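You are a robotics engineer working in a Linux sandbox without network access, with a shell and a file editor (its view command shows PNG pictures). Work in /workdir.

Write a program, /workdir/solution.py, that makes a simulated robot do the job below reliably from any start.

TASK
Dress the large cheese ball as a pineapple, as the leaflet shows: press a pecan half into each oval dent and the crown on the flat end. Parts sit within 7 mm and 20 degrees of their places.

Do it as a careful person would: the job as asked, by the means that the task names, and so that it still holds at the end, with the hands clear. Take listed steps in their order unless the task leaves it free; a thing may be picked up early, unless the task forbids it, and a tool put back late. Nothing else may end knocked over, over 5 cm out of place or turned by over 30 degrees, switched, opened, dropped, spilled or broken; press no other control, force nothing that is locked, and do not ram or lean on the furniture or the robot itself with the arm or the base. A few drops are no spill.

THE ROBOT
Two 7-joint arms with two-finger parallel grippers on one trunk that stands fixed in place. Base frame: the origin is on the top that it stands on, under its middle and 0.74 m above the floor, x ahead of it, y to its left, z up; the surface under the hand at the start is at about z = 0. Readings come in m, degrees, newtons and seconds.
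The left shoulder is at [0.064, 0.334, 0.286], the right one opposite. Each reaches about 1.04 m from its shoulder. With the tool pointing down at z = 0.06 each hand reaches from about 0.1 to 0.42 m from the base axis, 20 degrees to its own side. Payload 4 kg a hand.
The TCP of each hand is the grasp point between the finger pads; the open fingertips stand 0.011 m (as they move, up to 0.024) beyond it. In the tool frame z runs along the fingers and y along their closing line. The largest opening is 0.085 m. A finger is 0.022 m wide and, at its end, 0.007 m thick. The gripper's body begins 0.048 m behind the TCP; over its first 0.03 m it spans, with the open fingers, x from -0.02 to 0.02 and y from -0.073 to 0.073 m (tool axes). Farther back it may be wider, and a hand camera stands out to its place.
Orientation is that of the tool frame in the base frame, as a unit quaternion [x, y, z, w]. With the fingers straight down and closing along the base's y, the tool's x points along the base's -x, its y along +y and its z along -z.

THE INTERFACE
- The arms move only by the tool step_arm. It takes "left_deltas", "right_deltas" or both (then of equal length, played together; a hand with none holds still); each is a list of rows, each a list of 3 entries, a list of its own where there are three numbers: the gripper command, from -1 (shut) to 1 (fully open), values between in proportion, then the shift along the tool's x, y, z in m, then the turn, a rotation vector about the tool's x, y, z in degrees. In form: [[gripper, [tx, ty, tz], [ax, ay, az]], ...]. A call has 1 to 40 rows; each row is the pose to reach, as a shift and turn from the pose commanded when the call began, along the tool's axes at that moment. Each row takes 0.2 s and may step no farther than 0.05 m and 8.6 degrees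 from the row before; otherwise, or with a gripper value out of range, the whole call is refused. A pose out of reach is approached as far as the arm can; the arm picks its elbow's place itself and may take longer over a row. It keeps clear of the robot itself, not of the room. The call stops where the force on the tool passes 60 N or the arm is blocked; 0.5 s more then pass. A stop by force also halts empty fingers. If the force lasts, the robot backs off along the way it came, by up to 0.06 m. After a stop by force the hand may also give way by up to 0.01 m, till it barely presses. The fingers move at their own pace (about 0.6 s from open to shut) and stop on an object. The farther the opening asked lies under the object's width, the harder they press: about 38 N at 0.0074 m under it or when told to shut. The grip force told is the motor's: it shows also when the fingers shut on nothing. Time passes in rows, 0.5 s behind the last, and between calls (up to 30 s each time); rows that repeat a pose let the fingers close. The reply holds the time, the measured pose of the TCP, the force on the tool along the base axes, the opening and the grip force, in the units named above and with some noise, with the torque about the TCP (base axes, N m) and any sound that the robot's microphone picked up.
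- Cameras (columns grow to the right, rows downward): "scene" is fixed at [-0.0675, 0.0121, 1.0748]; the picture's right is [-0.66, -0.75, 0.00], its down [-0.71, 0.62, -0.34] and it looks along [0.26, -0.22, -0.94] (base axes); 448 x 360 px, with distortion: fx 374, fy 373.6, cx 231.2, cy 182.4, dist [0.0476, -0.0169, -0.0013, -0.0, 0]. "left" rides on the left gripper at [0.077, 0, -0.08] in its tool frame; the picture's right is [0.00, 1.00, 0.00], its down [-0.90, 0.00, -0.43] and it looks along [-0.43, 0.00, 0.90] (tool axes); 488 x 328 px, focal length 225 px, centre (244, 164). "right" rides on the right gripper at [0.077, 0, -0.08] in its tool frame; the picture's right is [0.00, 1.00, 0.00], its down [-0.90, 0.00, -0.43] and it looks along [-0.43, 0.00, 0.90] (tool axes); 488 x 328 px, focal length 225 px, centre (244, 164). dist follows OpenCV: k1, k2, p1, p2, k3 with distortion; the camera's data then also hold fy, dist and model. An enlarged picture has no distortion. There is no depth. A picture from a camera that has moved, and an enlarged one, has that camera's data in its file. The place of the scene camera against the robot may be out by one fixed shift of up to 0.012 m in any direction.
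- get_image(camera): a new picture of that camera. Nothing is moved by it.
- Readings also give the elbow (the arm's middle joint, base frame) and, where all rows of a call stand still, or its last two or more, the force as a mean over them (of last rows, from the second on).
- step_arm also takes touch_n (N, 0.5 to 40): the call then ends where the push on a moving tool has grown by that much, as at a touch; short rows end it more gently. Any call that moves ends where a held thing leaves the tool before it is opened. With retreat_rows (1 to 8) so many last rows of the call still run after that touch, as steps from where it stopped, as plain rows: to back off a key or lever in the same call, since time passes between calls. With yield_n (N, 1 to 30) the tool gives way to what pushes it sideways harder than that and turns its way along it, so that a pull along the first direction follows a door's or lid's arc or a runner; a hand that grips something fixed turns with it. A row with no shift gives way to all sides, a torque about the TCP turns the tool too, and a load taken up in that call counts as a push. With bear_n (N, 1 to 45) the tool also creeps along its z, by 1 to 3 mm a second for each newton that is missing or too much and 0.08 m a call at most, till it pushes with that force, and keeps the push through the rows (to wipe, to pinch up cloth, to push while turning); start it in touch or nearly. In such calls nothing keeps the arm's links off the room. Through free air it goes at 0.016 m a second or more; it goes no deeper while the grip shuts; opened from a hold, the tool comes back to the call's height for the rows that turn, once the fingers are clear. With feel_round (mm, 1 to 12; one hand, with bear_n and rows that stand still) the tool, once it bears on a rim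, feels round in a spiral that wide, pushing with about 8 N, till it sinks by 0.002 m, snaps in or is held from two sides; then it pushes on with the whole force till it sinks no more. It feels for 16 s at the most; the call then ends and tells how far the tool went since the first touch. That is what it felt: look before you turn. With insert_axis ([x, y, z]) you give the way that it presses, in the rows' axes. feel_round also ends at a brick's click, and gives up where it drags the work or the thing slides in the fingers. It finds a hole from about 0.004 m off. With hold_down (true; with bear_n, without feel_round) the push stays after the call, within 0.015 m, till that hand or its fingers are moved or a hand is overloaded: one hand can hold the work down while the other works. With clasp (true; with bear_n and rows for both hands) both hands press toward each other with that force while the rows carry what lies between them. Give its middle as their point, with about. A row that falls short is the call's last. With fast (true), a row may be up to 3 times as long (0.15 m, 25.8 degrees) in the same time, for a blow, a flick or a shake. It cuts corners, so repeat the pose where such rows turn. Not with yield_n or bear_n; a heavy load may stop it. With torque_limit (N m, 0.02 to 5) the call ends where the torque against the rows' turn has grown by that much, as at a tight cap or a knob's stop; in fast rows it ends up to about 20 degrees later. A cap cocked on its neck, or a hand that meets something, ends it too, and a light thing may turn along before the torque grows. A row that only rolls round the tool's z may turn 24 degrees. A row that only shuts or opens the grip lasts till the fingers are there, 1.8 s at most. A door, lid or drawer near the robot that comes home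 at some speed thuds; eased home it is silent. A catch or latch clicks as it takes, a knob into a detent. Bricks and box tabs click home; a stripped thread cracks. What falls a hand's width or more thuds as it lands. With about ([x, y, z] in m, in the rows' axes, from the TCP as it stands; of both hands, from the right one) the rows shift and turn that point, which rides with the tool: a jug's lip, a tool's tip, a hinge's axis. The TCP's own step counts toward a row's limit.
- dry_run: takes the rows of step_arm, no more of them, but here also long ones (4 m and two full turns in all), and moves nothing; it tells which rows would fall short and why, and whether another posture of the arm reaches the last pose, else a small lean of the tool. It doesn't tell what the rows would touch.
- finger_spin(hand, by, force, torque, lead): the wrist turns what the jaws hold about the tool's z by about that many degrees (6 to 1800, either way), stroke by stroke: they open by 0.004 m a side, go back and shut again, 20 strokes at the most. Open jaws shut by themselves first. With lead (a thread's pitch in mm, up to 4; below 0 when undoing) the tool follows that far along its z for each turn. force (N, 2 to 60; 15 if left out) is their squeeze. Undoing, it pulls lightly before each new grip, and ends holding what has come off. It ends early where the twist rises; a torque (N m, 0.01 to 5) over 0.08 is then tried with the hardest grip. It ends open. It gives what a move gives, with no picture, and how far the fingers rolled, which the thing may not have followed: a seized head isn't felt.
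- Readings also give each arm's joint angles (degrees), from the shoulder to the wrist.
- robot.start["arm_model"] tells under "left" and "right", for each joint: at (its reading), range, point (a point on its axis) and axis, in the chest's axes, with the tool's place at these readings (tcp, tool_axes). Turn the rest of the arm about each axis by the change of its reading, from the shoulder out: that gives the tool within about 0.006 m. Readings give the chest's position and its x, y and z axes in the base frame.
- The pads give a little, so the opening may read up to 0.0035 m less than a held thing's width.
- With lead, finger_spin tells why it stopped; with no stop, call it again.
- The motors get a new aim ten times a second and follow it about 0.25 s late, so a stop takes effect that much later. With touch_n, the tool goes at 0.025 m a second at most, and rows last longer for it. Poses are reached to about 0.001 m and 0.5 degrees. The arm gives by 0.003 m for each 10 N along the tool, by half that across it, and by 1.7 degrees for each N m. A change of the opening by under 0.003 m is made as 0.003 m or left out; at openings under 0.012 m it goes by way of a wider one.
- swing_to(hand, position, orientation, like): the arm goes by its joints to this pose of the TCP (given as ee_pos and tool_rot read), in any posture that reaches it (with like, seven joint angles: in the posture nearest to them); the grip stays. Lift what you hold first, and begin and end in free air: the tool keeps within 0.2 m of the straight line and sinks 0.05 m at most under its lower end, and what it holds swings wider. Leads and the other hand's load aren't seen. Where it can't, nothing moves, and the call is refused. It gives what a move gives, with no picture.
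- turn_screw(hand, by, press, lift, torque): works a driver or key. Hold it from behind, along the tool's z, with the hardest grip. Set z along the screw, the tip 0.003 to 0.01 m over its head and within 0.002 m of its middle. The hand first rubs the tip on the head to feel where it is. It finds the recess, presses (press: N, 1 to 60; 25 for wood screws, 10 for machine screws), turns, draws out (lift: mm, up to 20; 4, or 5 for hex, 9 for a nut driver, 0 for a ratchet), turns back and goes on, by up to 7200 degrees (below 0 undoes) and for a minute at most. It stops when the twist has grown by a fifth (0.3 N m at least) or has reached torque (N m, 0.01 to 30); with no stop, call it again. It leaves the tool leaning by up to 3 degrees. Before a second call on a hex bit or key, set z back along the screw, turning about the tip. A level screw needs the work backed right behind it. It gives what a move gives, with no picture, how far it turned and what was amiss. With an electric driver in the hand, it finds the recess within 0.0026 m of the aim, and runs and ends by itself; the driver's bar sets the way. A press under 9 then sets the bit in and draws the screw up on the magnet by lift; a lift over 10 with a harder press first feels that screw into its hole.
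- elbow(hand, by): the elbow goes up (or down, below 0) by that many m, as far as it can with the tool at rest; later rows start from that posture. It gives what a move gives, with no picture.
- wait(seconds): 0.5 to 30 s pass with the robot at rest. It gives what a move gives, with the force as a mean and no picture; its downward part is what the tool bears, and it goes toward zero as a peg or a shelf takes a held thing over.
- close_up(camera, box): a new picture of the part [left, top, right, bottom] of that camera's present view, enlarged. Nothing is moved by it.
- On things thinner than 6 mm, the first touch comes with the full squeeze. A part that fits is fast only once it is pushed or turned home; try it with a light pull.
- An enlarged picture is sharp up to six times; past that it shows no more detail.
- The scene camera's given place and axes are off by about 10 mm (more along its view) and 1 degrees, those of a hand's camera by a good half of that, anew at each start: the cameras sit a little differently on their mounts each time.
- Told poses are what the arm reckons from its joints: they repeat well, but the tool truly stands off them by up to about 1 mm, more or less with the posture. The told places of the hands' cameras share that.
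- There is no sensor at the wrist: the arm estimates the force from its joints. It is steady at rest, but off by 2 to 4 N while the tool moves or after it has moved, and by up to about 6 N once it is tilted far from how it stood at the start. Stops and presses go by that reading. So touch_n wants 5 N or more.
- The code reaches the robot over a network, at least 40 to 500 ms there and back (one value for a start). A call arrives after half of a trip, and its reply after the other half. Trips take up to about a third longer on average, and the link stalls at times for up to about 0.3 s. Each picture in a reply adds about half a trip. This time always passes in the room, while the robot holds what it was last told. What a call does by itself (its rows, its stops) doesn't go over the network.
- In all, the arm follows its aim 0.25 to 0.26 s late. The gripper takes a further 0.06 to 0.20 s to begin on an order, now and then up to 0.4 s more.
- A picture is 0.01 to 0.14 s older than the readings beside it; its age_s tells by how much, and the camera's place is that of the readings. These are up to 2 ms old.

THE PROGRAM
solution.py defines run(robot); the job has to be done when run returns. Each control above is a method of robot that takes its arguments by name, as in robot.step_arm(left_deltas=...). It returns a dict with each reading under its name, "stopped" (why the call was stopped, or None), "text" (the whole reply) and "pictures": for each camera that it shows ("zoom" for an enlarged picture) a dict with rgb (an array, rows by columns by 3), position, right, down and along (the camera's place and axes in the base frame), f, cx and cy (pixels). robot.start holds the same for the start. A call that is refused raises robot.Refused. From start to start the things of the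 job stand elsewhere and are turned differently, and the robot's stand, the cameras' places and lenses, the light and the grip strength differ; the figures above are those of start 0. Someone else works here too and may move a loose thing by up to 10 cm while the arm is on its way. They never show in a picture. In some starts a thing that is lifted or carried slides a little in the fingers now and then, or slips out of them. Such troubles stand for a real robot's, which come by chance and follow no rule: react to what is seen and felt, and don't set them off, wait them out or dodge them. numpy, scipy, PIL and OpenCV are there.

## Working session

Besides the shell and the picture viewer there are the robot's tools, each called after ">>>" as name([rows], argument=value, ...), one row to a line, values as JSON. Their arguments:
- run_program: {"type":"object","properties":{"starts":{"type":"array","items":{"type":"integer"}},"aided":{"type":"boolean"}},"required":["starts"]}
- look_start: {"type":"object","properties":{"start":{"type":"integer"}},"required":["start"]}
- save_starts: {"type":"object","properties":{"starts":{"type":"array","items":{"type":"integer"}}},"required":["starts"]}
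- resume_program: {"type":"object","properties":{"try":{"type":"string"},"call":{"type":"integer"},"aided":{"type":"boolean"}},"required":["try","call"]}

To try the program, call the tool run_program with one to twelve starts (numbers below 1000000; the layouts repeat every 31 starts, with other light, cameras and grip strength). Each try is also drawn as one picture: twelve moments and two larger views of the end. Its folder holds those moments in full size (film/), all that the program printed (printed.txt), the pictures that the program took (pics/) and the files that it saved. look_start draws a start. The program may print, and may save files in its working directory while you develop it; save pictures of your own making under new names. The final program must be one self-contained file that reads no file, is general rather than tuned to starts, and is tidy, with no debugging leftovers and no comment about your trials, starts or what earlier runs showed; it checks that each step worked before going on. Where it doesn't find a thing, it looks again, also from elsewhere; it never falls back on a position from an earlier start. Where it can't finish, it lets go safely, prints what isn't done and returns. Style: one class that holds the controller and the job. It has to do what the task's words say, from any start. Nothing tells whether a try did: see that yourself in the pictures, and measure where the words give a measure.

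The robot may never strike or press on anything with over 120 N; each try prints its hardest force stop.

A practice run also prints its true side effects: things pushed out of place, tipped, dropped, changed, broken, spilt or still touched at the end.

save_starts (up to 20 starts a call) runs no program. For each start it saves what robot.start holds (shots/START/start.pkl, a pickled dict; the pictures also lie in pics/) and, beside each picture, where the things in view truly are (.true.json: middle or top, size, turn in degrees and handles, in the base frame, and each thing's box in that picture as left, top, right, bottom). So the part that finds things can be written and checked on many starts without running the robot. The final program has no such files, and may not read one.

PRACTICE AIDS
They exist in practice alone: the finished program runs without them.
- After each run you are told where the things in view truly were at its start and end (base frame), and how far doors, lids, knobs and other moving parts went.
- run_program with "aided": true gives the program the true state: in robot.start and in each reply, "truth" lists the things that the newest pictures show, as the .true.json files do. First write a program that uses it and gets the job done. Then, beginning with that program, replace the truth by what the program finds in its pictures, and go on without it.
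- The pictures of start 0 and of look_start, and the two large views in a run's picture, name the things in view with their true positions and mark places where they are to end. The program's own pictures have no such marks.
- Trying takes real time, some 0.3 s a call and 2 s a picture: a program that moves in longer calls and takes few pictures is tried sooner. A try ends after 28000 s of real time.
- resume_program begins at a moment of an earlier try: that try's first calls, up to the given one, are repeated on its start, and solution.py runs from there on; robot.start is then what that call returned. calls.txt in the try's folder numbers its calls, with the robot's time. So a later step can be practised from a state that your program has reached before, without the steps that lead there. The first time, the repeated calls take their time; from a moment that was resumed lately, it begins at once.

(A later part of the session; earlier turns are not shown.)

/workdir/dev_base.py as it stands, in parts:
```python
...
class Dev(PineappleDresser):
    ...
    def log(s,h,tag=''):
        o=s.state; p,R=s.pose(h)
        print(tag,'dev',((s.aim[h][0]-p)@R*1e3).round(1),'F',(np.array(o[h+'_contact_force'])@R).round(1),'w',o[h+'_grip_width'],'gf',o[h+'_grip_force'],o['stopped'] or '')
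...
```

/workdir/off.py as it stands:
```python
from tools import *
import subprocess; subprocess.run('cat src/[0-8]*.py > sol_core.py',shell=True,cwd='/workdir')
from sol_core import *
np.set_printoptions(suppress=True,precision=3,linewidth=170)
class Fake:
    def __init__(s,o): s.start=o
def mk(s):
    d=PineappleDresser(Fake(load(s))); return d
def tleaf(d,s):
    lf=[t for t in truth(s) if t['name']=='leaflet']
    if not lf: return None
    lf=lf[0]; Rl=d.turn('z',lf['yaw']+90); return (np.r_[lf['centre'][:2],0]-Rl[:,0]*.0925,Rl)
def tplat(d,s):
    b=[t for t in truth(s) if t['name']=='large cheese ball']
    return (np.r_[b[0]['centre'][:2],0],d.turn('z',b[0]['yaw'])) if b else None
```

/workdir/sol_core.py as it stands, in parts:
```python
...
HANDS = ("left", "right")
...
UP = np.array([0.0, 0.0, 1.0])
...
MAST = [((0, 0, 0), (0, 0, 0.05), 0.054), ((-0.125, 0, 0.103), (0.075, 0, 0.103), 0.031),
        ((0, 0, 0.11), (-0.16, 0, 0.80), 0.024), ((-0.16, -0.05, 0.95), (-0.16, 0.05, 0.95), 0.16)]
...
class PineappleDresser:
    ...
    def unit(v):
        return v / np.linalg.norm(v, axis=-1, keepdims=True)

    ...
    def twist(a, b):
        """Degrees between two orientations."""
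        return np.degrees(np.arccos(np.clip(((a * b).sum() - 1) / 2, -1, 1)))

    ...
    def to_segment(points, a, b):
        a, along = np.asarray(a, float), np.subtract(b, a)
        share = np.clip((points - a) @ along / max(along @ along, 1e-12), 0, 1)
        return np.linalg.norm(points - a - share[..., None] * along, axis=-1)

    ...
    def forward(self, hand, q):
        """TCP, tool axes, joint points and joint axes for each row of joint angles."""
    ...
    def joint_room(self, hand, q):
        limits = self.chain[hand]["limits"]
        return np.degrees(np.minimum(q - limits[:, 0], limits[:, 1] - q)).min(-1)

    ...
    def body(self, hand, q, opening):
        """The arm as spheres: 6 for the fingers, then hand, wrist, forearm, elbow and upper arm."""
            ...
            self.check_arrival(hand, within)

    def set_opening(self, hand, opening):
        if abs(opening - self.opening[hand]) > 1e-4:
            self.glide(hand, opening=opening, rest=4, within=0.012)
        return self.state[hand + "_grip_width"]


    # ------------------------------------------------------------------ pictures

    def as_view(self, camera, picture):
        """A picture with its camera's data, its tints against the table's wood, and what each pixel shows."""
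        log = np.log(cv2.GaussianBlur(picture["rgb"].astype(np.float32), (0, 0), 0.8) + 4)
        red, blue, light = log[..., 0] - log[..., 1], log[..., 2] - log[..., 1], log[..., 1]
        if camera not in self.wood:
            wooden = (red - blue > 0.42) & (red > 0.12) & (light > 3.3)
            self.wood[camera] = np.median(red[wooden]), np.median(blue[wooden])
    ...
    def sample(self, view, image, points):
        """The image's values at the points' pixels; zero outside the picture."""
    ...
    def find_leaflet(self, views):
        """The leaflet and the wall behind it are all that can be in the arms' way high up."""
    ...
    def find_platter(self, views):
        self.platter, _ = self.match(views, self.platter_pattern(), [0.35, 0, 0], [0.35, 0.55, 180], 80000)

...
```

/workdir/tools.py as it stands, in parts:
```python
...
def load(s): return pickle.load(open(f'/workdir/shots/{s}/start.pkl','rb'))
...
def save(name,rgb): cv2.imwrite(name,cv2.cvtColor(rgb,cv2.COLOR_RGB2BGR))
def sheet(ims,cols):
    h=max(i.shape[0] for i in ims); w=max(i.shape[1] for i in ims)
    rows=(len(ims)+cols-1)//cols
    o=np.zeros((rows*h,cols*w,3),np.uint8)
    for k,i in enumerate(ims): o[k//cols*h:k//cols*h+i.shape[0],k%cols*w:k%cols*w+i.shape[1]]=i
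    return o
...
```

>>> run_program(starts=[0,5], aided=true)

```text
start 0: the program ran to its end; ended at 302 s after 112 calls; force stops 0; side effects: none; picture: runs/043_start0/film.png
truly, at the start (base frame, m): large cheese ball middle [0.361, -0.223, 0.029], turned -92.0 degrees; pecan half middle [0.399, -0.002, 0.005], turned -148.0 degrees; pecan half middle [0.337, -0.458, 0.013], turned 23.0 degrees; pecan half middle [0.371, 0.065, 0.009], turned -85.0 degrees; pecan half middle [0.166, -0.213, 0.005], turned -157.0 degrees; pecan half middle [0.448, 0.013, 0.005], turned 107.0 degrees; pecan half middle [0.503, -0.594, 0.005], turned -155.0 degrees; pecan half middle [0.415, 0.065, 0.005], turned 32.0 degrees; pecan half middle [0.504, -0.276, 0.005], turned -28.0 degrees; pecan half middle [0.359, 0.248, 0.005], turned 56.0 degrees; pecan half middle [0.5, -0.023, 0.005], turned 40.0 degrees; pecan half middle [0.188, -0.01, 0.005], turned 31.0 degrees; pecan half middle [0.37, -0.524, 0.013], turned -26.0 degrees; pineapple crown middle [0.498, -0.497, 0.05], turned 180.0 degrees; pecan board middle [0.344, -0.548, 0.004], turned -99.0 degrees; leaflet middle [0.636, -0.21, 0.133], turned -90.0 degrees
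truly, at the end (base frame, m): large cheese ball middle [0.361, -0.223, 0.029], turned -92.0 degrees; pecan half middle [0.399, -0.002, 0.005], turned -148.0 degrees; pecan half middle [0.337, -0.458, 0.013], turned 23.0 degrees; pecan half middle [0.371, 0.065, 0.009], turned -85.0 degrees; pecan half middle [0.166, -0.213, 0.005], turned -157.0 degrees; pecan half middle [0.448, 0.013, 0.005], turned 107.0 degrees; pecan half middle [0.503, -0.594, 0.005], turned -155.0 degrees; pecan half middle [0.415, 0.065, 0.005], turned 32.0 degrees; pecan half middle [0.504, -0.276, 0.005], turned -28.0 degrees; pecan half middle [0.359, 0.248, 0.005], turned 56.0 degrees; pecan half middle [0.5, -0.023, 0.005], turned 40.0 degrees; pecan half middle [0.188, -0.01, 0.005], turned 31.0 degrees; pecan half middle [0.37, -0.524, 0.013], turned -26.0 degrees; pineapple crown middle [0.498, -0.497, 0.05], turned 180.0 degrees
 -111.] elbow [-0.01 -0.33  0.7 ] 0.075 the right hand did not arrive: stopped (right hand): the arm was blocked; the commanded pose is now the measured one
31 [ -10.  -65.   53.   81. -125. -110. -148.] -> [  -8.  -43.   64.   80. -138. -103. -136.] elbow [-0.31 -0.27  0.47] 0.068 the right hand did not arrive: stopped (right hand): the arm was blocked (hand on something outside); the commanded pose is now the measured one
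33 [  31.   11.  -14.   83.  -73. -110. -145.] -> [  18.   -7.   25.   41. -115. -103. -142.] elbow [ 0.13 -0.29  0.7 ] 0.184 swing refused: it found no way there; nothing moved
36 [ -66.   46.  -76.    9.  -18.  -84. -159.] -> [ -28.   24.  -32.   19.  -58. -110. -147.] elbow [ 0.17 -0.6   0.58] 0.047 swing refused: it found no way there; nothing moved
37 [ -56.   52.   -6.   34.  -56. -108. -104.] -> [ -28.   24.  -32.   19.  -58. -110. -147.] elbow [ 0.24 -0.61  0.54] 0.064 swing refused: it found no way there; nothing moved
59 [ -60.  -31.  -38.  103.  -30.  -19. -168.] -> [ -48.  -27.  -36.  103.  -45.  -25. -146.] elbow [-0.06 -0.14  0.64] 0.065 
64 [ -13.  -21.  -80.  103.  -48.  -63. -168.] -> [ -43.  -20.  -86.   87.  -92.  -18. -136.] elbow [-0.1  -0.3   0.68] 0.076 swing refused: it found no way there; nothing moved
76 [  45.  -32.   31.   60.  -22.  -23. -163.] -> [  80.   -9.   55.   17.  -25.  -59. -168.] elbow [-0.09 -0.49  0.65] 0.22 swing refused: it found no way there; nothing moved
83 [ 72.  69.  36.  55. -60. -74. -51.] -> [ 72.  58.  27.  44. -93. -43. -71.] elbow [0.19 0.04 0.43] 0.069 swing refused: it found no way there; nothing moved
84 [  81.   48.   41.   85.  -70.  -77. -101.] -> [ 72.  58.  27.  44. -93. -43. -71.] elbow [ 0.12 -0.02  0.56] 0.089 swing refused: it found no way there; nothing moved
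93 [  57.  -44.   45.   53.  -99. -110.  -69.] -> [  43.  -32.   70.   54. -131.  -93.  -60.] elbow [-0.09 -0.58  0.59] 0.167 
100 [ 105.   -3.  160.   22. -140.  -45.   53.] -> [  96.   -3.  147.   21. -136.  -46.   52.] elbow [ 0.08 -0.34  0.71] 0.097 
104 [  71.   68.   58.  116. -125. -101.   -8.] -> [ 103.   31.   52.   77. -167. -110.  -46.] elbow [0.19 0.04 0.44] 0.062 swing refused: it found no way there; nothing moved
106 [ 101.  -44.   37.   39. -168. -110.  -93.] -> [-88.  31. -95.  36. -33. 114. 110.] elbow [ 0.12 -0.61  0.59] 0.171 
108 [-78.  56. -84.  60. -96. 110. 168.] -> [-106.   20.  -92.   64.  -50.  103.  142.] elbow [ 0.12 -0.67  0.53] 0.147 swing refused: it found no way there; nothing moved

start 5: the program ran to its end; ended at 278 s after 112 calls; force stops 0; side effects: none; picture: runs/043_start5/film.png
truly, at the start (base frame, m): large cheese ball middle [0.191, 0.047, 0.029], turned -88.0 degrees; pecan half middle [0.397, 0.115, 0.005], turned 16.0 degrees; pecan half middle [0.275, -0.314, 0.013], turned 171.0 degrees; pecan half middle [0.317, 0.323, 0.013], turned -179.0 degrees; pecan half middle [0.315, -0.233, 0.009], turned 11.0 degrees; pecan half middle [0.27, 0.48, 0.013], turned 152.0 degrees; pecan half middle [0.374, -0.342, 0.005], turned 9.0 degrees; pecan half middle [0.398, 0.067, 0.005], turned -23.0 degrees; pecan half middle [0.357, -0.045, 0.005], turned -118.0 degrees; pecan half middle [0.233, 0.443, 0.013], turned 178.0 degrees; pecan half middle [0.395, -0.11, 0.005], turned 6.0 degrees; pecan half middle [0.348, 0.18, 0.005], turned -99.0 degrees; pecan half middle [0.174, -0.291, 0.013], turned 14.0 degrees; pecan half middle [0.315, 0.438, 0.013], turned 1.0 degrees; pecan half middle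 [0.382, -0.226, 0.005], turned 88.0 degrees; pineapple crown middle [0.265, -0.459, 0.05], turned 65.0 degrees
truly, at the end (base frame, m): large cheese ball middle [0.191, 0.047, 0.029], turned -88.0 degrees; pecan half middle [0.397, 0.115, 0.005], turned 16.0 degrees; pecan half middle [0.275, -0.314, 0.013], turned 171.0 degrees; pecan half middle [0.317, 0.323, 0.013], turned -179.0 degrees; pecan half middle [0.315, -0.233, 0.009], turned 11.0 degrees; pecan half middle [0.27, 0.48, 0.013], turned 152.0 degrees; pecan half middle [0.374, -0.342, 0.005], turned 9.0 degrees; pecan half middle [0.398, 0.067, 0.005], turned -23.0 degrees; pecan half middle [0.357, -0.045, 0.005], turned -118.0 degrees; pecan half middle [0.233, 0.443, 0.013], turned 178.0 degrees; pecan half middle [0.395, -0.11, 0.005], turned 6.0 degrees; pecan half middle [0.348, 0.18, 0.005], turned -99.0 degrees; pecan half middle [0.174, -0.291, 0.013], turned 14.0 degrees; pecan half middle [0.315, 0.438, 0.013], turned 1.0 degrees; pecan half middle [0.382, -0.226, 0.005], turned 88.0 degrees; pineapple crown middle [0.265, -0.459, 0.05], turned 65.0 degrees
97.  97. -11.] -> [ 52. -27. -10. 113. 119.  66.  21.] elbow [-0.18  0.5   0.58] 0.086 swing refused: it found no way there; nothing moved
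36 [-51. -25. -77.  65. 143.  63.  48.] -> [-37. -12. -56.  43. 124.  74.  48.] elbow [-0.06  0.19  0.66] 0.081 swing refused: it found no way there; nothing moved
41 [-59.  50. -20.  93. 142. 110. -36.] -> [-17.  13. -21.  54. 106. 110.   7.] elbow [0.22 0.61 0.56] 0.075 swing refused: it found no way there; nothing moved
44 [-33.  38.  29.  40.  99. 110. -34.] -> [  7.   8.  32.  22. 134. 110.  -2.] elbow [0.27 0.48 0.62] 0.158 swing refused: it found no way there; nothing moved
51 [  32.   39.  -36.    9.  -85.   60. -161.] -> [ -14.   12.  -20.   13.  -53.   66. -134.] elbow [0.29 0.2  0.62] 0.192 swing refused: it found no way there; nothing moved
58 [ -23.  -60.   19.   89.  -18.   78. -168.] -> [ -48.  -50.   36.   89.  -44.   94. -143.] elbow [-0.28  0.19  0.5 ] 0.054 
59 [ -14.  -63.   58.  116.  -88.  110. -168.] -> [ -48.  -50.   36.   89.  -44.   94. -143.] elbow [-0.3   0.25  0.48] 0.02 swing refused: it found no way there; nothing moved
66 [  -2.  -48.   80.  106.  -62.   88. -168.] -> [   8.  -20.   40.   88.  -44.  100. -167.] elbow [-0.25  0.33  0.57] 0.132 swing refused: it found no way there; nothing moved
75 [ 104.  -37.  168.    9.  114.  110. -133.] -> [  90.  -14.  145.    9.  102.  108. -164.] elbow [0.14 0.57 0.62] 0.15 swing refused: it found no way there; nothing moved
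82 [  96.  -64.   41.   64.   57.   99. -127.] -> [  87.  -56.   58.   64.   38.   88. -116.] elbow [0.11 0.7  0.47] 0.135 
87 [ 43.  56. 136.  99.  47. 101. -25.] -> [ 48.  24.  94. 104.  60.  64. -65.] elbow [0.33 0.1  0.52] 0.172 swing refused: it found no way there; nothing moved
88 [ 73.  56. 136. 103.  48.  23. -71.] -> [ 96.  32. 120. 103.  88.  58. -95.] elbow [ 0.18 -0.    0.52] 0.165 
93 [ 50.  63. 168. 138.  93. -42. -96.] -> [ 101.   45.  158.  138.  100.   19. -101.] elbow [0.32 0.05 0.47] 0.104 
98 [ 112.  -58.  153.  112.  107. -107. -149.] -> [  74.  -18.  129.   88.  134. -108. -155.] elbow [0.21 0.65 0.51] 0.153 swing refused: it found no way there; nothing moved
101 [   8.  -40.  136.  132.  100. -110.  -95.] -> [  46.  -26.   91.   99.  134. -109.  -94.] elbow [-0.2   0.38  0.61] 0.13 swing refused: it found no way there; nothing moved
107 [  82.   47.  161.  113.   -0. -110.  -89.] -> [ 112.   14.  124.   72.   26. -110. -126.] elbow [0.12 0.03 0.57] 0.103 swing refused: it found no way there; nothing moved
```

```bash
cd /workdir && cat > t.py <<'EOF'
from off import *
rows=[]
for s in (0,5):
    d=mk(s); log,d.leaflet,d.platter=pickle.load(open(f'runs/043_start{s}/log.pkl','rb'))
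    for k,(h,a,q,got,e,g) in enumerate(log):
        path=np.linspace(a,q,25); tcp,tool,pts,ax=d.forward(h,path)
        sh,el,wr=pts[-1,1],pts[-1,3],pts[-1,5]
        line=d.unit(wr-sh); side=d.unit(np.cross(line,UP)); up=np.cross(side,line); sw=np.degrees(np.arctan2((el-sh)@side,(el-sh)@up))
        dev=d.to_segment(tcp,tcp[0],tcp[-1]).max(); sag=min(tcp[0,2],tcp[-1,2])-tcp[:,2].min()
        dq=np.abs(np.degrees(got-q)).max()
        tag='REF' if 'refused' in e else 'BLK' if e else 'DEV' if dq>12 else 'ok'
        rows.append((tag,s,k,np.degrees(q).round(),round(sw),el.round(2),tcp[-1].round(2),round(dev,2),round(sag,3),round(np.linalg.norm(tcp[-1]-tcp[0]),2),round(d.twist(tool[0],tool[-1])),round(dq),round(np.linalg.norm(wr-sh),3)))
for r in sorted(rows,key=lambda r:r[0]):
    if r[0]!='ok': print(*r)
ok=[r for r in rows if r[0]=='ok']
print(len(ok),'sw',np.percentile([abs(r[4]) for r in ok],[50,75,90,97,100]),'elx',np.percentile([r[5][0] for r in ok],[0,3,10]),'dist',np.percentile([r[9] for r in ok],[10,50,90,100]),'dev',np.percentile([r[7] for r in ok],[50,90,100]),'dq',np.percentile([r[11] for r in ok],[50,75,90]))
for r in sorted(ok,key=lambda r:-abs(r[4]))[:10]: print(*r)
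EOF
python3 t.py
```

```text
BLK 0 5 [ -30.  -53.   44.   86.  -77.  110. -109.] 103 [-0.23 -0.17  0.54] [ 0.02 -0.24  0.79] 0.04 0.0 0.31 75 56 0.543
BLK 0 9 [  36.  -70.   17.  126.  -73.   28. -162.] 146 [-0.26 -0.57  0.43] [ 0.15 -0.26  0.75] 0.02 0.0 0.31 51 31 0.35
BLK 0 24 [ -14.  -14.   83.  111. -128.  -87. -111.] 19 [-0.03 -0.32  0.7 ] [-0.23 -0.55  0.36] 0.02 0.007 0.18 58 3 0.432
BLK 0 25 [ -21.   -5.   97.   98. -116.  -77.  -89.] 6 [ 0.03 -0.33  0.71] [-0.36 -0.53  0.5 ] 0.01 0.0 0.2 19 21 0.495
BLK 0 26 [ -20.   -5.   91.   78. -137.  -43.  -62.] 8 [ 0.02 -0.33  0.71] [-0.3  -0.81  0.65] 0.05 0.0 0.4 59 21 0.579
BLK 0 27 [ -60.    2.   74.   57. -168.  -36.  -39.] -7 [ 0.06 -0.35  0.71] [-0.36 -0.74  0.86] 0.04 0.0 0.43 52 31 0.651
BLK 0 29 [ -12.  -11.  117.   76. -153.  -90. -136.] 14 [-0.01 -0.33  0.7 ] [-0.31 -0.54  0.46] 0.02 0.0 0.22 75 24 0.585
BLK 0 31 [ -10.  -65.   53.   81. -125. -110. -148.] 108 [-0.31 -0.27  0.47] [-0.27 -0.61  0.38] 0.01 0.0 0.23 29 22 0.567
DEV 0 10 [  21.  -60.  -17.  138.  -85.   26. -146.] -122 [-0.28 -0.46  0.5 ] [ 0.15 -0.04  0.55] 0.02 0.0 0.25 29 79 0.28
DEV 0 15 [  66.  -46.   22.  118.  -86. -110. -168.] 86 [-0.06 -0.61  0.58] [ 0.29 -0.65  0.58] 0.05 0.0 0.57 59 21 0.394
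DEV 0 59 [ -60.  -31.  -38.  103.  -30.  -19. -168.] -52 [-0.06 -0.14  0.64] [ 0.47 -0.37  0.86] 0.03 0.0 0.24 67 22 0.463
DEV 0 93 [  57.  -44.   45.   53.  -99. -110.  -69.] 111 [-0.09 -0.58  0.59] [ 0.13 -0.85  0.61] 0.06 0.0 0.4 82 32 0.662
DEV 0 100 [ 105.   -3.  160.   22. -140.  -45.   53.] -4 [ 0.08 -0.34  0.71] [ 0.18 -0.73  1.12] 0.08 0.0 0.63 61 13 0.723
DEV 0 106 [ 101.  -44.   37.   39. -168. -110.  -93.] 129 [ 0.12 -0.61  0.59] [ 0.34 -0.38  0.75] 0.05 0.0 0.24 78 225 0.696
DEV 5 13 [-37. -67.  -8. 104.  35.  49.   1.] 160 [-0.25  0.1   0.45] [0.09 0.43 0.76] 0.06 0.0 0.25 77 45 0.461
DEV 5 31 [ -8. -38. -26. 112. 125.  26. -12.] 64 [-0.2   0.3   0.61] [0.35 0.22 0.85] 0.07 0.0 0.59 70 60 0.417
DEV 5 58 [ -23.  -60.   19.   89.  -18.   78. -168.] -143 [-0.28  0.19  0.5 ] [0.12 0.4  0.7 ] 0.03 0.0 0.37 64 26 0.532
DEV 5 82 [  96.  -64.   41.   64.   57.   99. -127.] -126 [0.11 0.7  0.47] [0.49 0.6  0.52] 0.02 0.016 0.07 79 19 0.627
DEV 5 88 [ 73.  56. 136. 103.  48.  23. -71.] 96 [ 0.18 -0.    0.52] [0.37 0.52 0.78] 0.04 0.0 0.33 56 40 0.469
DEV 5 93 [ 50.  63. 168. 138.  93. -42. -96.] 134 [0.32 0.05 0.47] [0.21 0.62 0.56] 0.04 0.0 0.37 71 60 0.282
REF 0 13 [  25.  -61.  -72.  114.  -52. -110. -168.] -80 [-0.27 -0.49  0.48] [-0.28 -0.3   0.78] 0.06 0.0 0.42 68 40 0.407
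REF 0 22 [  -4.   33.   96.  138. -123. -110. -113.] -42 [ 0.29 -0.36  0.64] [-0.05 -0.33  0.55] 0.08 0.0 0.33 109 39 0.286
REF 0 33 [  31.   11.  -14.   83.  -73. -110. -145.] 4 [ 0.13 -0.29  0.7 ] [ 0.48 -0.34  0.75] 0.04 0.0 0.4 70 42 0.555
REF 0 36 [ -66.   46.  -76.    9.  -18.  -84. -159.] 76 [ 0.17 -0.6   0.58] [ 0.06 -0.98  0.84] 0.04 0.0 0.32 23 44 0.733
REF 0 37 [ -56.   52.   -6.   34.  -56. -108. -104.] 7 [ 0.24 -0.61  0.54] [ 0.17 -0.93  0.7 ] 0.03 0.0 0.28 98 44 0.704
REF 0 64 [ -13.  -21.  -80.  103.  -48.  -63. -168.] -34 [-0.1  -0.3   0.68] [0.23 0.07 0.85] 0.02 0.0 0.24 37 45 0.462
REF 0 76 [  45.  -32.   31.   60.  -22.  -23. -163.] 100 [-0.09 -0.49  0.65] [ 0.19 -0.6   1.18] 0.05 0.0 0.18 54 43 0.639
REF 0 83 [ 72.  69.  36.  55. -60. -74. -51.] -32 [0.19 0.04 0.43] [0.63 0.26 0.51] 0.03 0.003 0.08 72 33 0.656
REF 0 84 [  81.   48.   41.   85.  -70.  -77. -101.] -29 [ 0.12 -0.02  0.56] [0.6  0.08 0.57] 0.03 0.0 0.28 37 42 0.549
REF 0 104 [  71.   68.   58.  116. -125. -101.   -8.] -51 [0.19 0.04 0.44] [ 0.34 -0.32  0.45] 0.04 0.012 0.27 99 42 0.405
REF 0 108 [-78.  56. -84.  60. -96. 110. 168.] 70 [ 0.12 -0.67  0.53] [ 0.3  -0.58  0.83] 0.08 0.0 0.32 91 46 0.637
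REF 5 11 [-45. -67.  22. 138. -83.  77.  43.] -131 [-0.22  0.06  0.45] [0.21 0.21 0.63] 0.03 0.0 0.21 61 38 0.283
REF 5 32 [ 33. -44. -32. 101.  97.  97. -11.] 88 [-0.18  0.5   0.58] [0.12 0.43 0.85] 0.04 0.0 0.31 67 32 0.473
REF 5 36 [-51. -25. -77.  65. 143.  63.  48.] 53 [-0.06  0.19  0.66] [0.18 0.05 1.11] 0.03 0.0 0.36 44 22 0.618
REF 5 41 [-59.  50. -20.  93. 142. 110. -36.] -16 [0.22 0.61 0.56] [0.32 0.94 0.49] 0.06 0.0 0.45 44 43 0.511
REF 5 44 [-33.  38.  29.  40.  99. 110. -34.] 21 [0.27 0.48 0.62] [0.17 0.76 0.8 ] 0.09 0.0 0.4 23 41 0.693
REF 5 51 [  32.   39.  -36.    9.  -85.   60. -161.] -39 [0.29 0.2  0.62] [ 0.33 -0.16  1.02] 0.02 0.0 0.3 110 46 0.733
REF 5 59 [ -14.  -63.   58.  116.  -88.  110. -168.] -92 [-0.3   0.25  0.48] [-0.06  0.3   0.74] 0.06 0.0 0.2 95 43 0.404
REF 5 66 [  -2.  -48.   80.  106.  -62.   88. -168.] -64 [-0.25  0.33  0.57] [0.13 0.56 0.66] 0.03 0.0 0.33 72 39 0.457
REF 5 75 [ 104.  -37.  168.    9.  114.  110. -133.] -6 [0.14 0.57 0.62] [-0.1   0.74  0.82] 0.02 0.0 0.16 53 30 0.733
REF 5 87 [ 43.  56. 136.  99.  47. 101. -25.] 99 [0.33 0.1  0.52] [0.05 0.36 0.64] 0.08 0.0 0.41 66 41 0.487
REF 5 98 [ 112.  -58.  153.  112.  107. -107. -149.] -23 [0.21 0.65 0.51] [0.48 0.41 0.4 ] 0.01 0.0 0.16 70 40 0.422
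REF 5 101 [   8.  -40.  136.  132.  100. -110.  -95.] -28 [-0.2   0.38  0.61] [0.04 0.65 0.55] 0.05 0.0 0.36 105 45 0.317
REF 5 107 [  82.   47.  161.  113.   -0. -110.  -89.] 92 [0.12 0.03 0.57] [0.22 0.1  0.91] 0.05 0.0 0.12 97 41 0.417
176 sw [ 28.5   51.5   91.5  149.25 173.  ] elx [-0.32  -0.237 -0.135] dist [0.115 0.29  0.51  0.79 ] dev [0.03  0.075 0.1  ] dq [3. 4. 6.]
ok 0 73 [  50.  -33.   10.   16.  -42. -109. -168.] 173 [-0.08 -0.51  0.64] [-0.15 -0.84  0.76] 0.06 0.005 0.15 61 4 0.729
ok 5 64 [  51.  -49.   -4.   83.   -1.   61. -168.] 165 [-0.13  0.58  0.56] [0.13 0.18 0.8 ] 0.01 0.0 0.26 40 5 0.557
ok 0 47 [-101.  -31.   -7.   46.   -5.  -31. -141.] -160 [ 0.1  -0.11  0.64] [ 0.13 -0.11  1.25] 0.06 0.0 0.46 93 8 0.678
ok 0 74 [  62.  -23.   26.    9.  -15.  -95. -165.] 158 [-0.01 -0.47  0.68] [-0.22 -0.77  0.88] 0.01 0.0 0.16 37 5 0.733
ok 5 63 [  19.  -48.   -9.   67.  -48.  108. -146.] 158 [-0.23  0.44  0.57] [-0.1   0.11  0.68] 0.03 0.0 0.29 29 2 0.616
ok 5 60 [  -5.  -65.   16.   96.  -30.  110. -135.] -150 [-0.32  0.3   0.47] [0.03 0.24 0.55] 0.04 0.0 0.24 67 2 0.499
ok 0 53 [ -90.  -36.  -16.   45.  -74.  -32. -168.] -147 [ 0.06 -0.08  0.63] [ 0.01 -0.15  1.22] 0.09 0.0 0.44 69 3 0.68
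ok 0 69 [   9.  -34.   21.   45.  -57.  -30. -164.] 141 [-0.17 -0.37  0.64] [-0.17 -0.61  1.19] 0.08 0.0 0.4 42 2 0.682
ok 5 61 [  22.  -56.   19.   96.   14.   97. -140.] -136 [-0.26  0.47  0.52] [0.15 0.45 0.51] 0.01 0.0 0.25 27 5 0.498
ok 0 72 [  84.  -45.   52.   31.    0.  -91. -168.] 117 [ 0.04 -0.62  0.59] [-0.09 -0.95  0.85] 0.03 0.0 0.29 40 1 0.711
```

```bash
cd /workdir && cat > t.py <<'EOF'
from off import *
rows=[]
for s in (0,5):
    d=mk(s); log,d.leaflet,d.platter=pickle.load(open(f'runs/043_start{s}/log.pkl','rb'))
    for k,(h,a,q,got,e,g) in enumerate(log):
        path=np.linspace(a,q,25); tcp,tool,pts,ax=d.forward(h,path)
        dq=np.abs(np.degrees(got-q)).max()
        tag='REF' if 'refused' in e else 'BLK' if e else 'DEV' if dq>12 else 'ok'
        if tag=='BLK': continue
        c,r=d.body(h,path,.085)
        mast=min((d.to_segment(c,a_,b_)-r_-r).min() for a_,b_,r_ in MAST)
        head=(np.linalg.norm(c-[-.16,0,.95],axis=-1)-r).min()
        jac=np.concatenate([np.cross(ax[-1],tcp[-1]-pts[-1]),.3*ax[-1]],1); sv=np.linalg.svd(jac)[1][-1]
        rows.append((tag,s,k,round(d.joint_room(h,q)),round(mast,2),round(head,2),round(g,2),round(sv,3),round(abs(pts[-1,3,1]),2),round(pts[-1,3,0],2),round(np.degrees(np.abs(q-a).max())),round(tool[-1][2,2],2),round(tcp[-1,2],2),round(dq)))
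print('tag s k room mast head gap sv |ely| elx step toolz z dq')
for r in sorted(rows,key=lambda r:r[3]):
    if r[0]!='ok': print(*r)
A=np.array([r[3:] for r in rows],float); bad=np.array([r[0]!='ok' for r in rows])
for j,n in enumerate('room mast head gap sv |ely| elx step toolz z'.split()):
    o=np.argsort(A[:,j],kind='stable'); print(n,[(round(A[p,j].mean(),2),round(bad[p].mean(),2)) for p in np.array_split(o,6)])
EOF
python3 t.py | sed 's/np.float64//g'
```

```text
tag s k room mast head gap sv |ely| elx step toolz z dq
DEV 0 10 7 0.12 0.42 0.1 0.04 0.46 -0.28 22 0.01 0.55 79
REF 0 13 7 0.07 0.26 0.07 0.152 0.49 -0.27 40 0.92 0.78 40
DEV 0 15 7 0.14 0.32 0.14 0.147 0.61 -0.06 43 -0.28 0.58 21
REF 0 22 7 0.23 0.42 0.04 0.085 0.36 0.29 39 0.32 0.55 39
REF 0 33 7 0.2 0.39 0.18 0.13 0.29 0.13 42 0.25 0.75 42
REF 0 36 7 0.29 0.55 0.05 0.018 0.6 0.17 44 0.12 0.84 44
DEV 0 59 7 0.06 0.3 0.06 0.072 0.14 -0.06 43 0.5 0.86 22
REF 0 64 7 0.08 0.31 0.08 0.076 0.3 -0.1 45 0.72 0.85 45
DEV 0 93 7 0.18 0.38 0.17 0.083 0.58 -0.09 44 -0.78 0.61 32
DEV 0 106 7 0.18 0.37 0.17 0.066 0.61 0.12 49 -0.41 0.75 225
REF 0 108 7 0.28 0.48 0.15 0.102 0.67 0.12 46 0.75 0.83 46
REF 5 11 7 0.05 0.43 0.05 0.105 0.06 -0.22 38 0.29 0.63 38
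REF 5 41 7 0.28 0.47 0.08 0.157 0.61 0.22 43 0.56 0.49 43
REF 5 44 7 0.21 0.41 0.16 0.068 0.48 0.27 41 0.32 0.8 41
REF 5 51 7 0.27 0.46 0.19 0.016 0.2 0.29 46 0.61 1.02 46
DEV 5 58 7 0.05 0.26 0.05 0.131 0.19 -0.28 44 -0.18 0.7 26
REF 5 59 7 0.02 0.32 0.02 0.151 0.25 -0.3 43 0.61 0.74 43
REF 5 66 7 0.19 0.38 0.13 0.138 0.33 -0.25 39 0.33 0.66 39
REF 5 75 7 0.29 0.5 0.15 0.015 0.57 0.14 30 -0.08 0.82 30
DEV 5 93 7 0.24 0.46 0.1 0.062 0.05 0.32 44 0.03 0.56 60
REF 5 101 7 0.27 0.46 0.13 0.126 0.38 -0.2 45 0.67 0.55 45
REF 5 107 7 0.1 0.27 0.1 0.138 0.03 0.12 41 0.72 0.91 41
REF 0 37 9 0.29 0.55 0.06 0.061 0.61 0.24 44 0.46 0.7 44
REF 5 98 10 0.29 0.51 0.15 0.153 0.65 0.21 40 0.55 0.4 40
REF 0 76 12 0.23 0.43 0.22 0.068 0.49 -0.09 43 0.9 1.18 43
DEV 0 100 15 0.24 0.43 0.1 0.029 0.34 0.08 42 0.41 1.12 13
REF 0 104 16 0.06 0.32 0.06 0.164 0.04 0.19 42 0.67 0.45 42
REF 5 87 16 0.25 0.43 0.17 0.157 0.1 0.33 41 -0.1 0.64 41
DEV 5 82 18 0.3 0.59 0.14 0.103 0.7 0.11 37 -0.66 0.52 19
REF 5 32 20 0.09 0.28 0.09 0.138 0.5 -0.18 32 0.41 0.85 32
REF 5 36 32 0.08 0.26 0.08 0.082 0.19 -0.06 22 0.99 1.11 22
DEV 5 31 33 0.15 0.35 0.05 0.058 0.3 -0.2 44 0.53 0.85 60
DEV 5 88 39 0.16 0.43 0.16 0.087 0.0 0.18 41 0.4 0.78 40
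REF 0 84 40 0.12 0.43 0.09 0.115 0.02 0.12 42 0.56 0.57 42
DEV 5 13 41 0.08 0.27 0.08 0.118 0.1 -0.25 40 0.2 0.76 45
REF 0 83 43 0.15 0.5 0.07 0.091 0.04 0.19 33 0.69 0.51 33
room [((7.0), (0.19)), ((7.0), (0.14)), ((7.0), (0.2)), ((8.31), (0.17)), ((17.4), (0.14)), ((38.0), (0.17))]
mast [((0.06), (0.25)), ((0.11), (0.11)), ((0.15), (0.11)), ((0.19), (0.11)), ((0.22), (0.14)), ((0.28), (0.29))]
head [((0.27), (0.19)), ((0.32), (0.11)), ((0.36), (0.06)), ((0.39), (0.09)), ((0.42), (0.26)), ((0.5), (0.31))]
gap [((0.05), (0.25)), ((0.07), (0.19)), ((0.1), (0.14)), ((0.13), (0.09)), ((0.15), (0.17)), ((0.19), (0.17))]
sv [((0.01), (0.06)), ((0.03), (0.08)), ((0.06), (0.11)), ((0.08), (0.2)), ((0.1), (0.17)), ((0.14), (0.4))]
|ely| [((0.1), (0.36)), ((0.25), (0.03)), ((0.31), (0.11)), ((0.36), (0.09)), ((0.44), (0.03)), ((0.56), (0.4))]
elx [((-0.2), (0.31)), ((-0.06), (0.14)), ((0.02), (0.0)), ((0.06), (0.0)), ((0.11), (0.2)), ((0.2), (0.37))]
step [((26.08), (0.08)), ((34.36), (0.08)), ((39.0), (0.14)), ((41.37), (0.26)), ((43.2), (0.23)), ((45.31), (0.23))]
toolz [((-0.82), (0.03)), ((-0.49), (0.06)), ((-0.17), (0.11)), ((0.16), (0.26)), ((0.51), (0.4)), ((0.85), (0.17))]
z [((0.36), (0.06)), ((0.52), (0.19)), ((0.64), (0.23)), ((0.81), (0.4)), ((0.98), (0.06)), ((1.19), (0.09))]
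```

```bash
cd /workdir && cat > t.py <<'EOF'
from off import *
ims=[]; L={}
for s in range(31):
    d=mk(s); V=[d.as_view(c,p) for c,p in d.state['pictures'].items()]
    d.find_leaflet(V); d.find_platter(V); L[s]=(d.leaflet,tplat(d,s))
    B,A=np.mgrid[.4:-1.1:-.006,1:-1:-.006]; X=np.stack([B,A,0*A],-1)@d.leaflet[1].T+d.leaflet[0]
    v=[v for v in V if v['camera']=='scene'][0]; im=d.sample(v,d.state['pictures']['scene']['rgb'],X).copy()
    for c in HANDS:
        w=[v for v in V if v['camera']==c][0]; j=d.sample(w,d.state['pictures'][c]['rgb'],X); m=(im.max(-1)==0); im[m]=j[m]
    px=lambda b,a:(int((1-a)/.006),int((.4-b)/.006))
    cv2.rectangle(im,px(.19,.635),px(-.64,-.635),(255,0,0),1)
    for p in ([.064,.334,0],[.064,-.334,0]): q=(p-d.leaflet[0])@d.leaflet[1]; cv2.circle(im,px(q[0],q[1]),4,(0,255,0),-1)
    cv2.putText(im,str(s),(5,20),0,.7,(255,255,0),2); ims.append(im)
pickle.dump(L,open('v/L.pkl','wb')); save('v/a.png',sheet(ims,6))
EOF
python3 t.py
```

```text
(no output)
```

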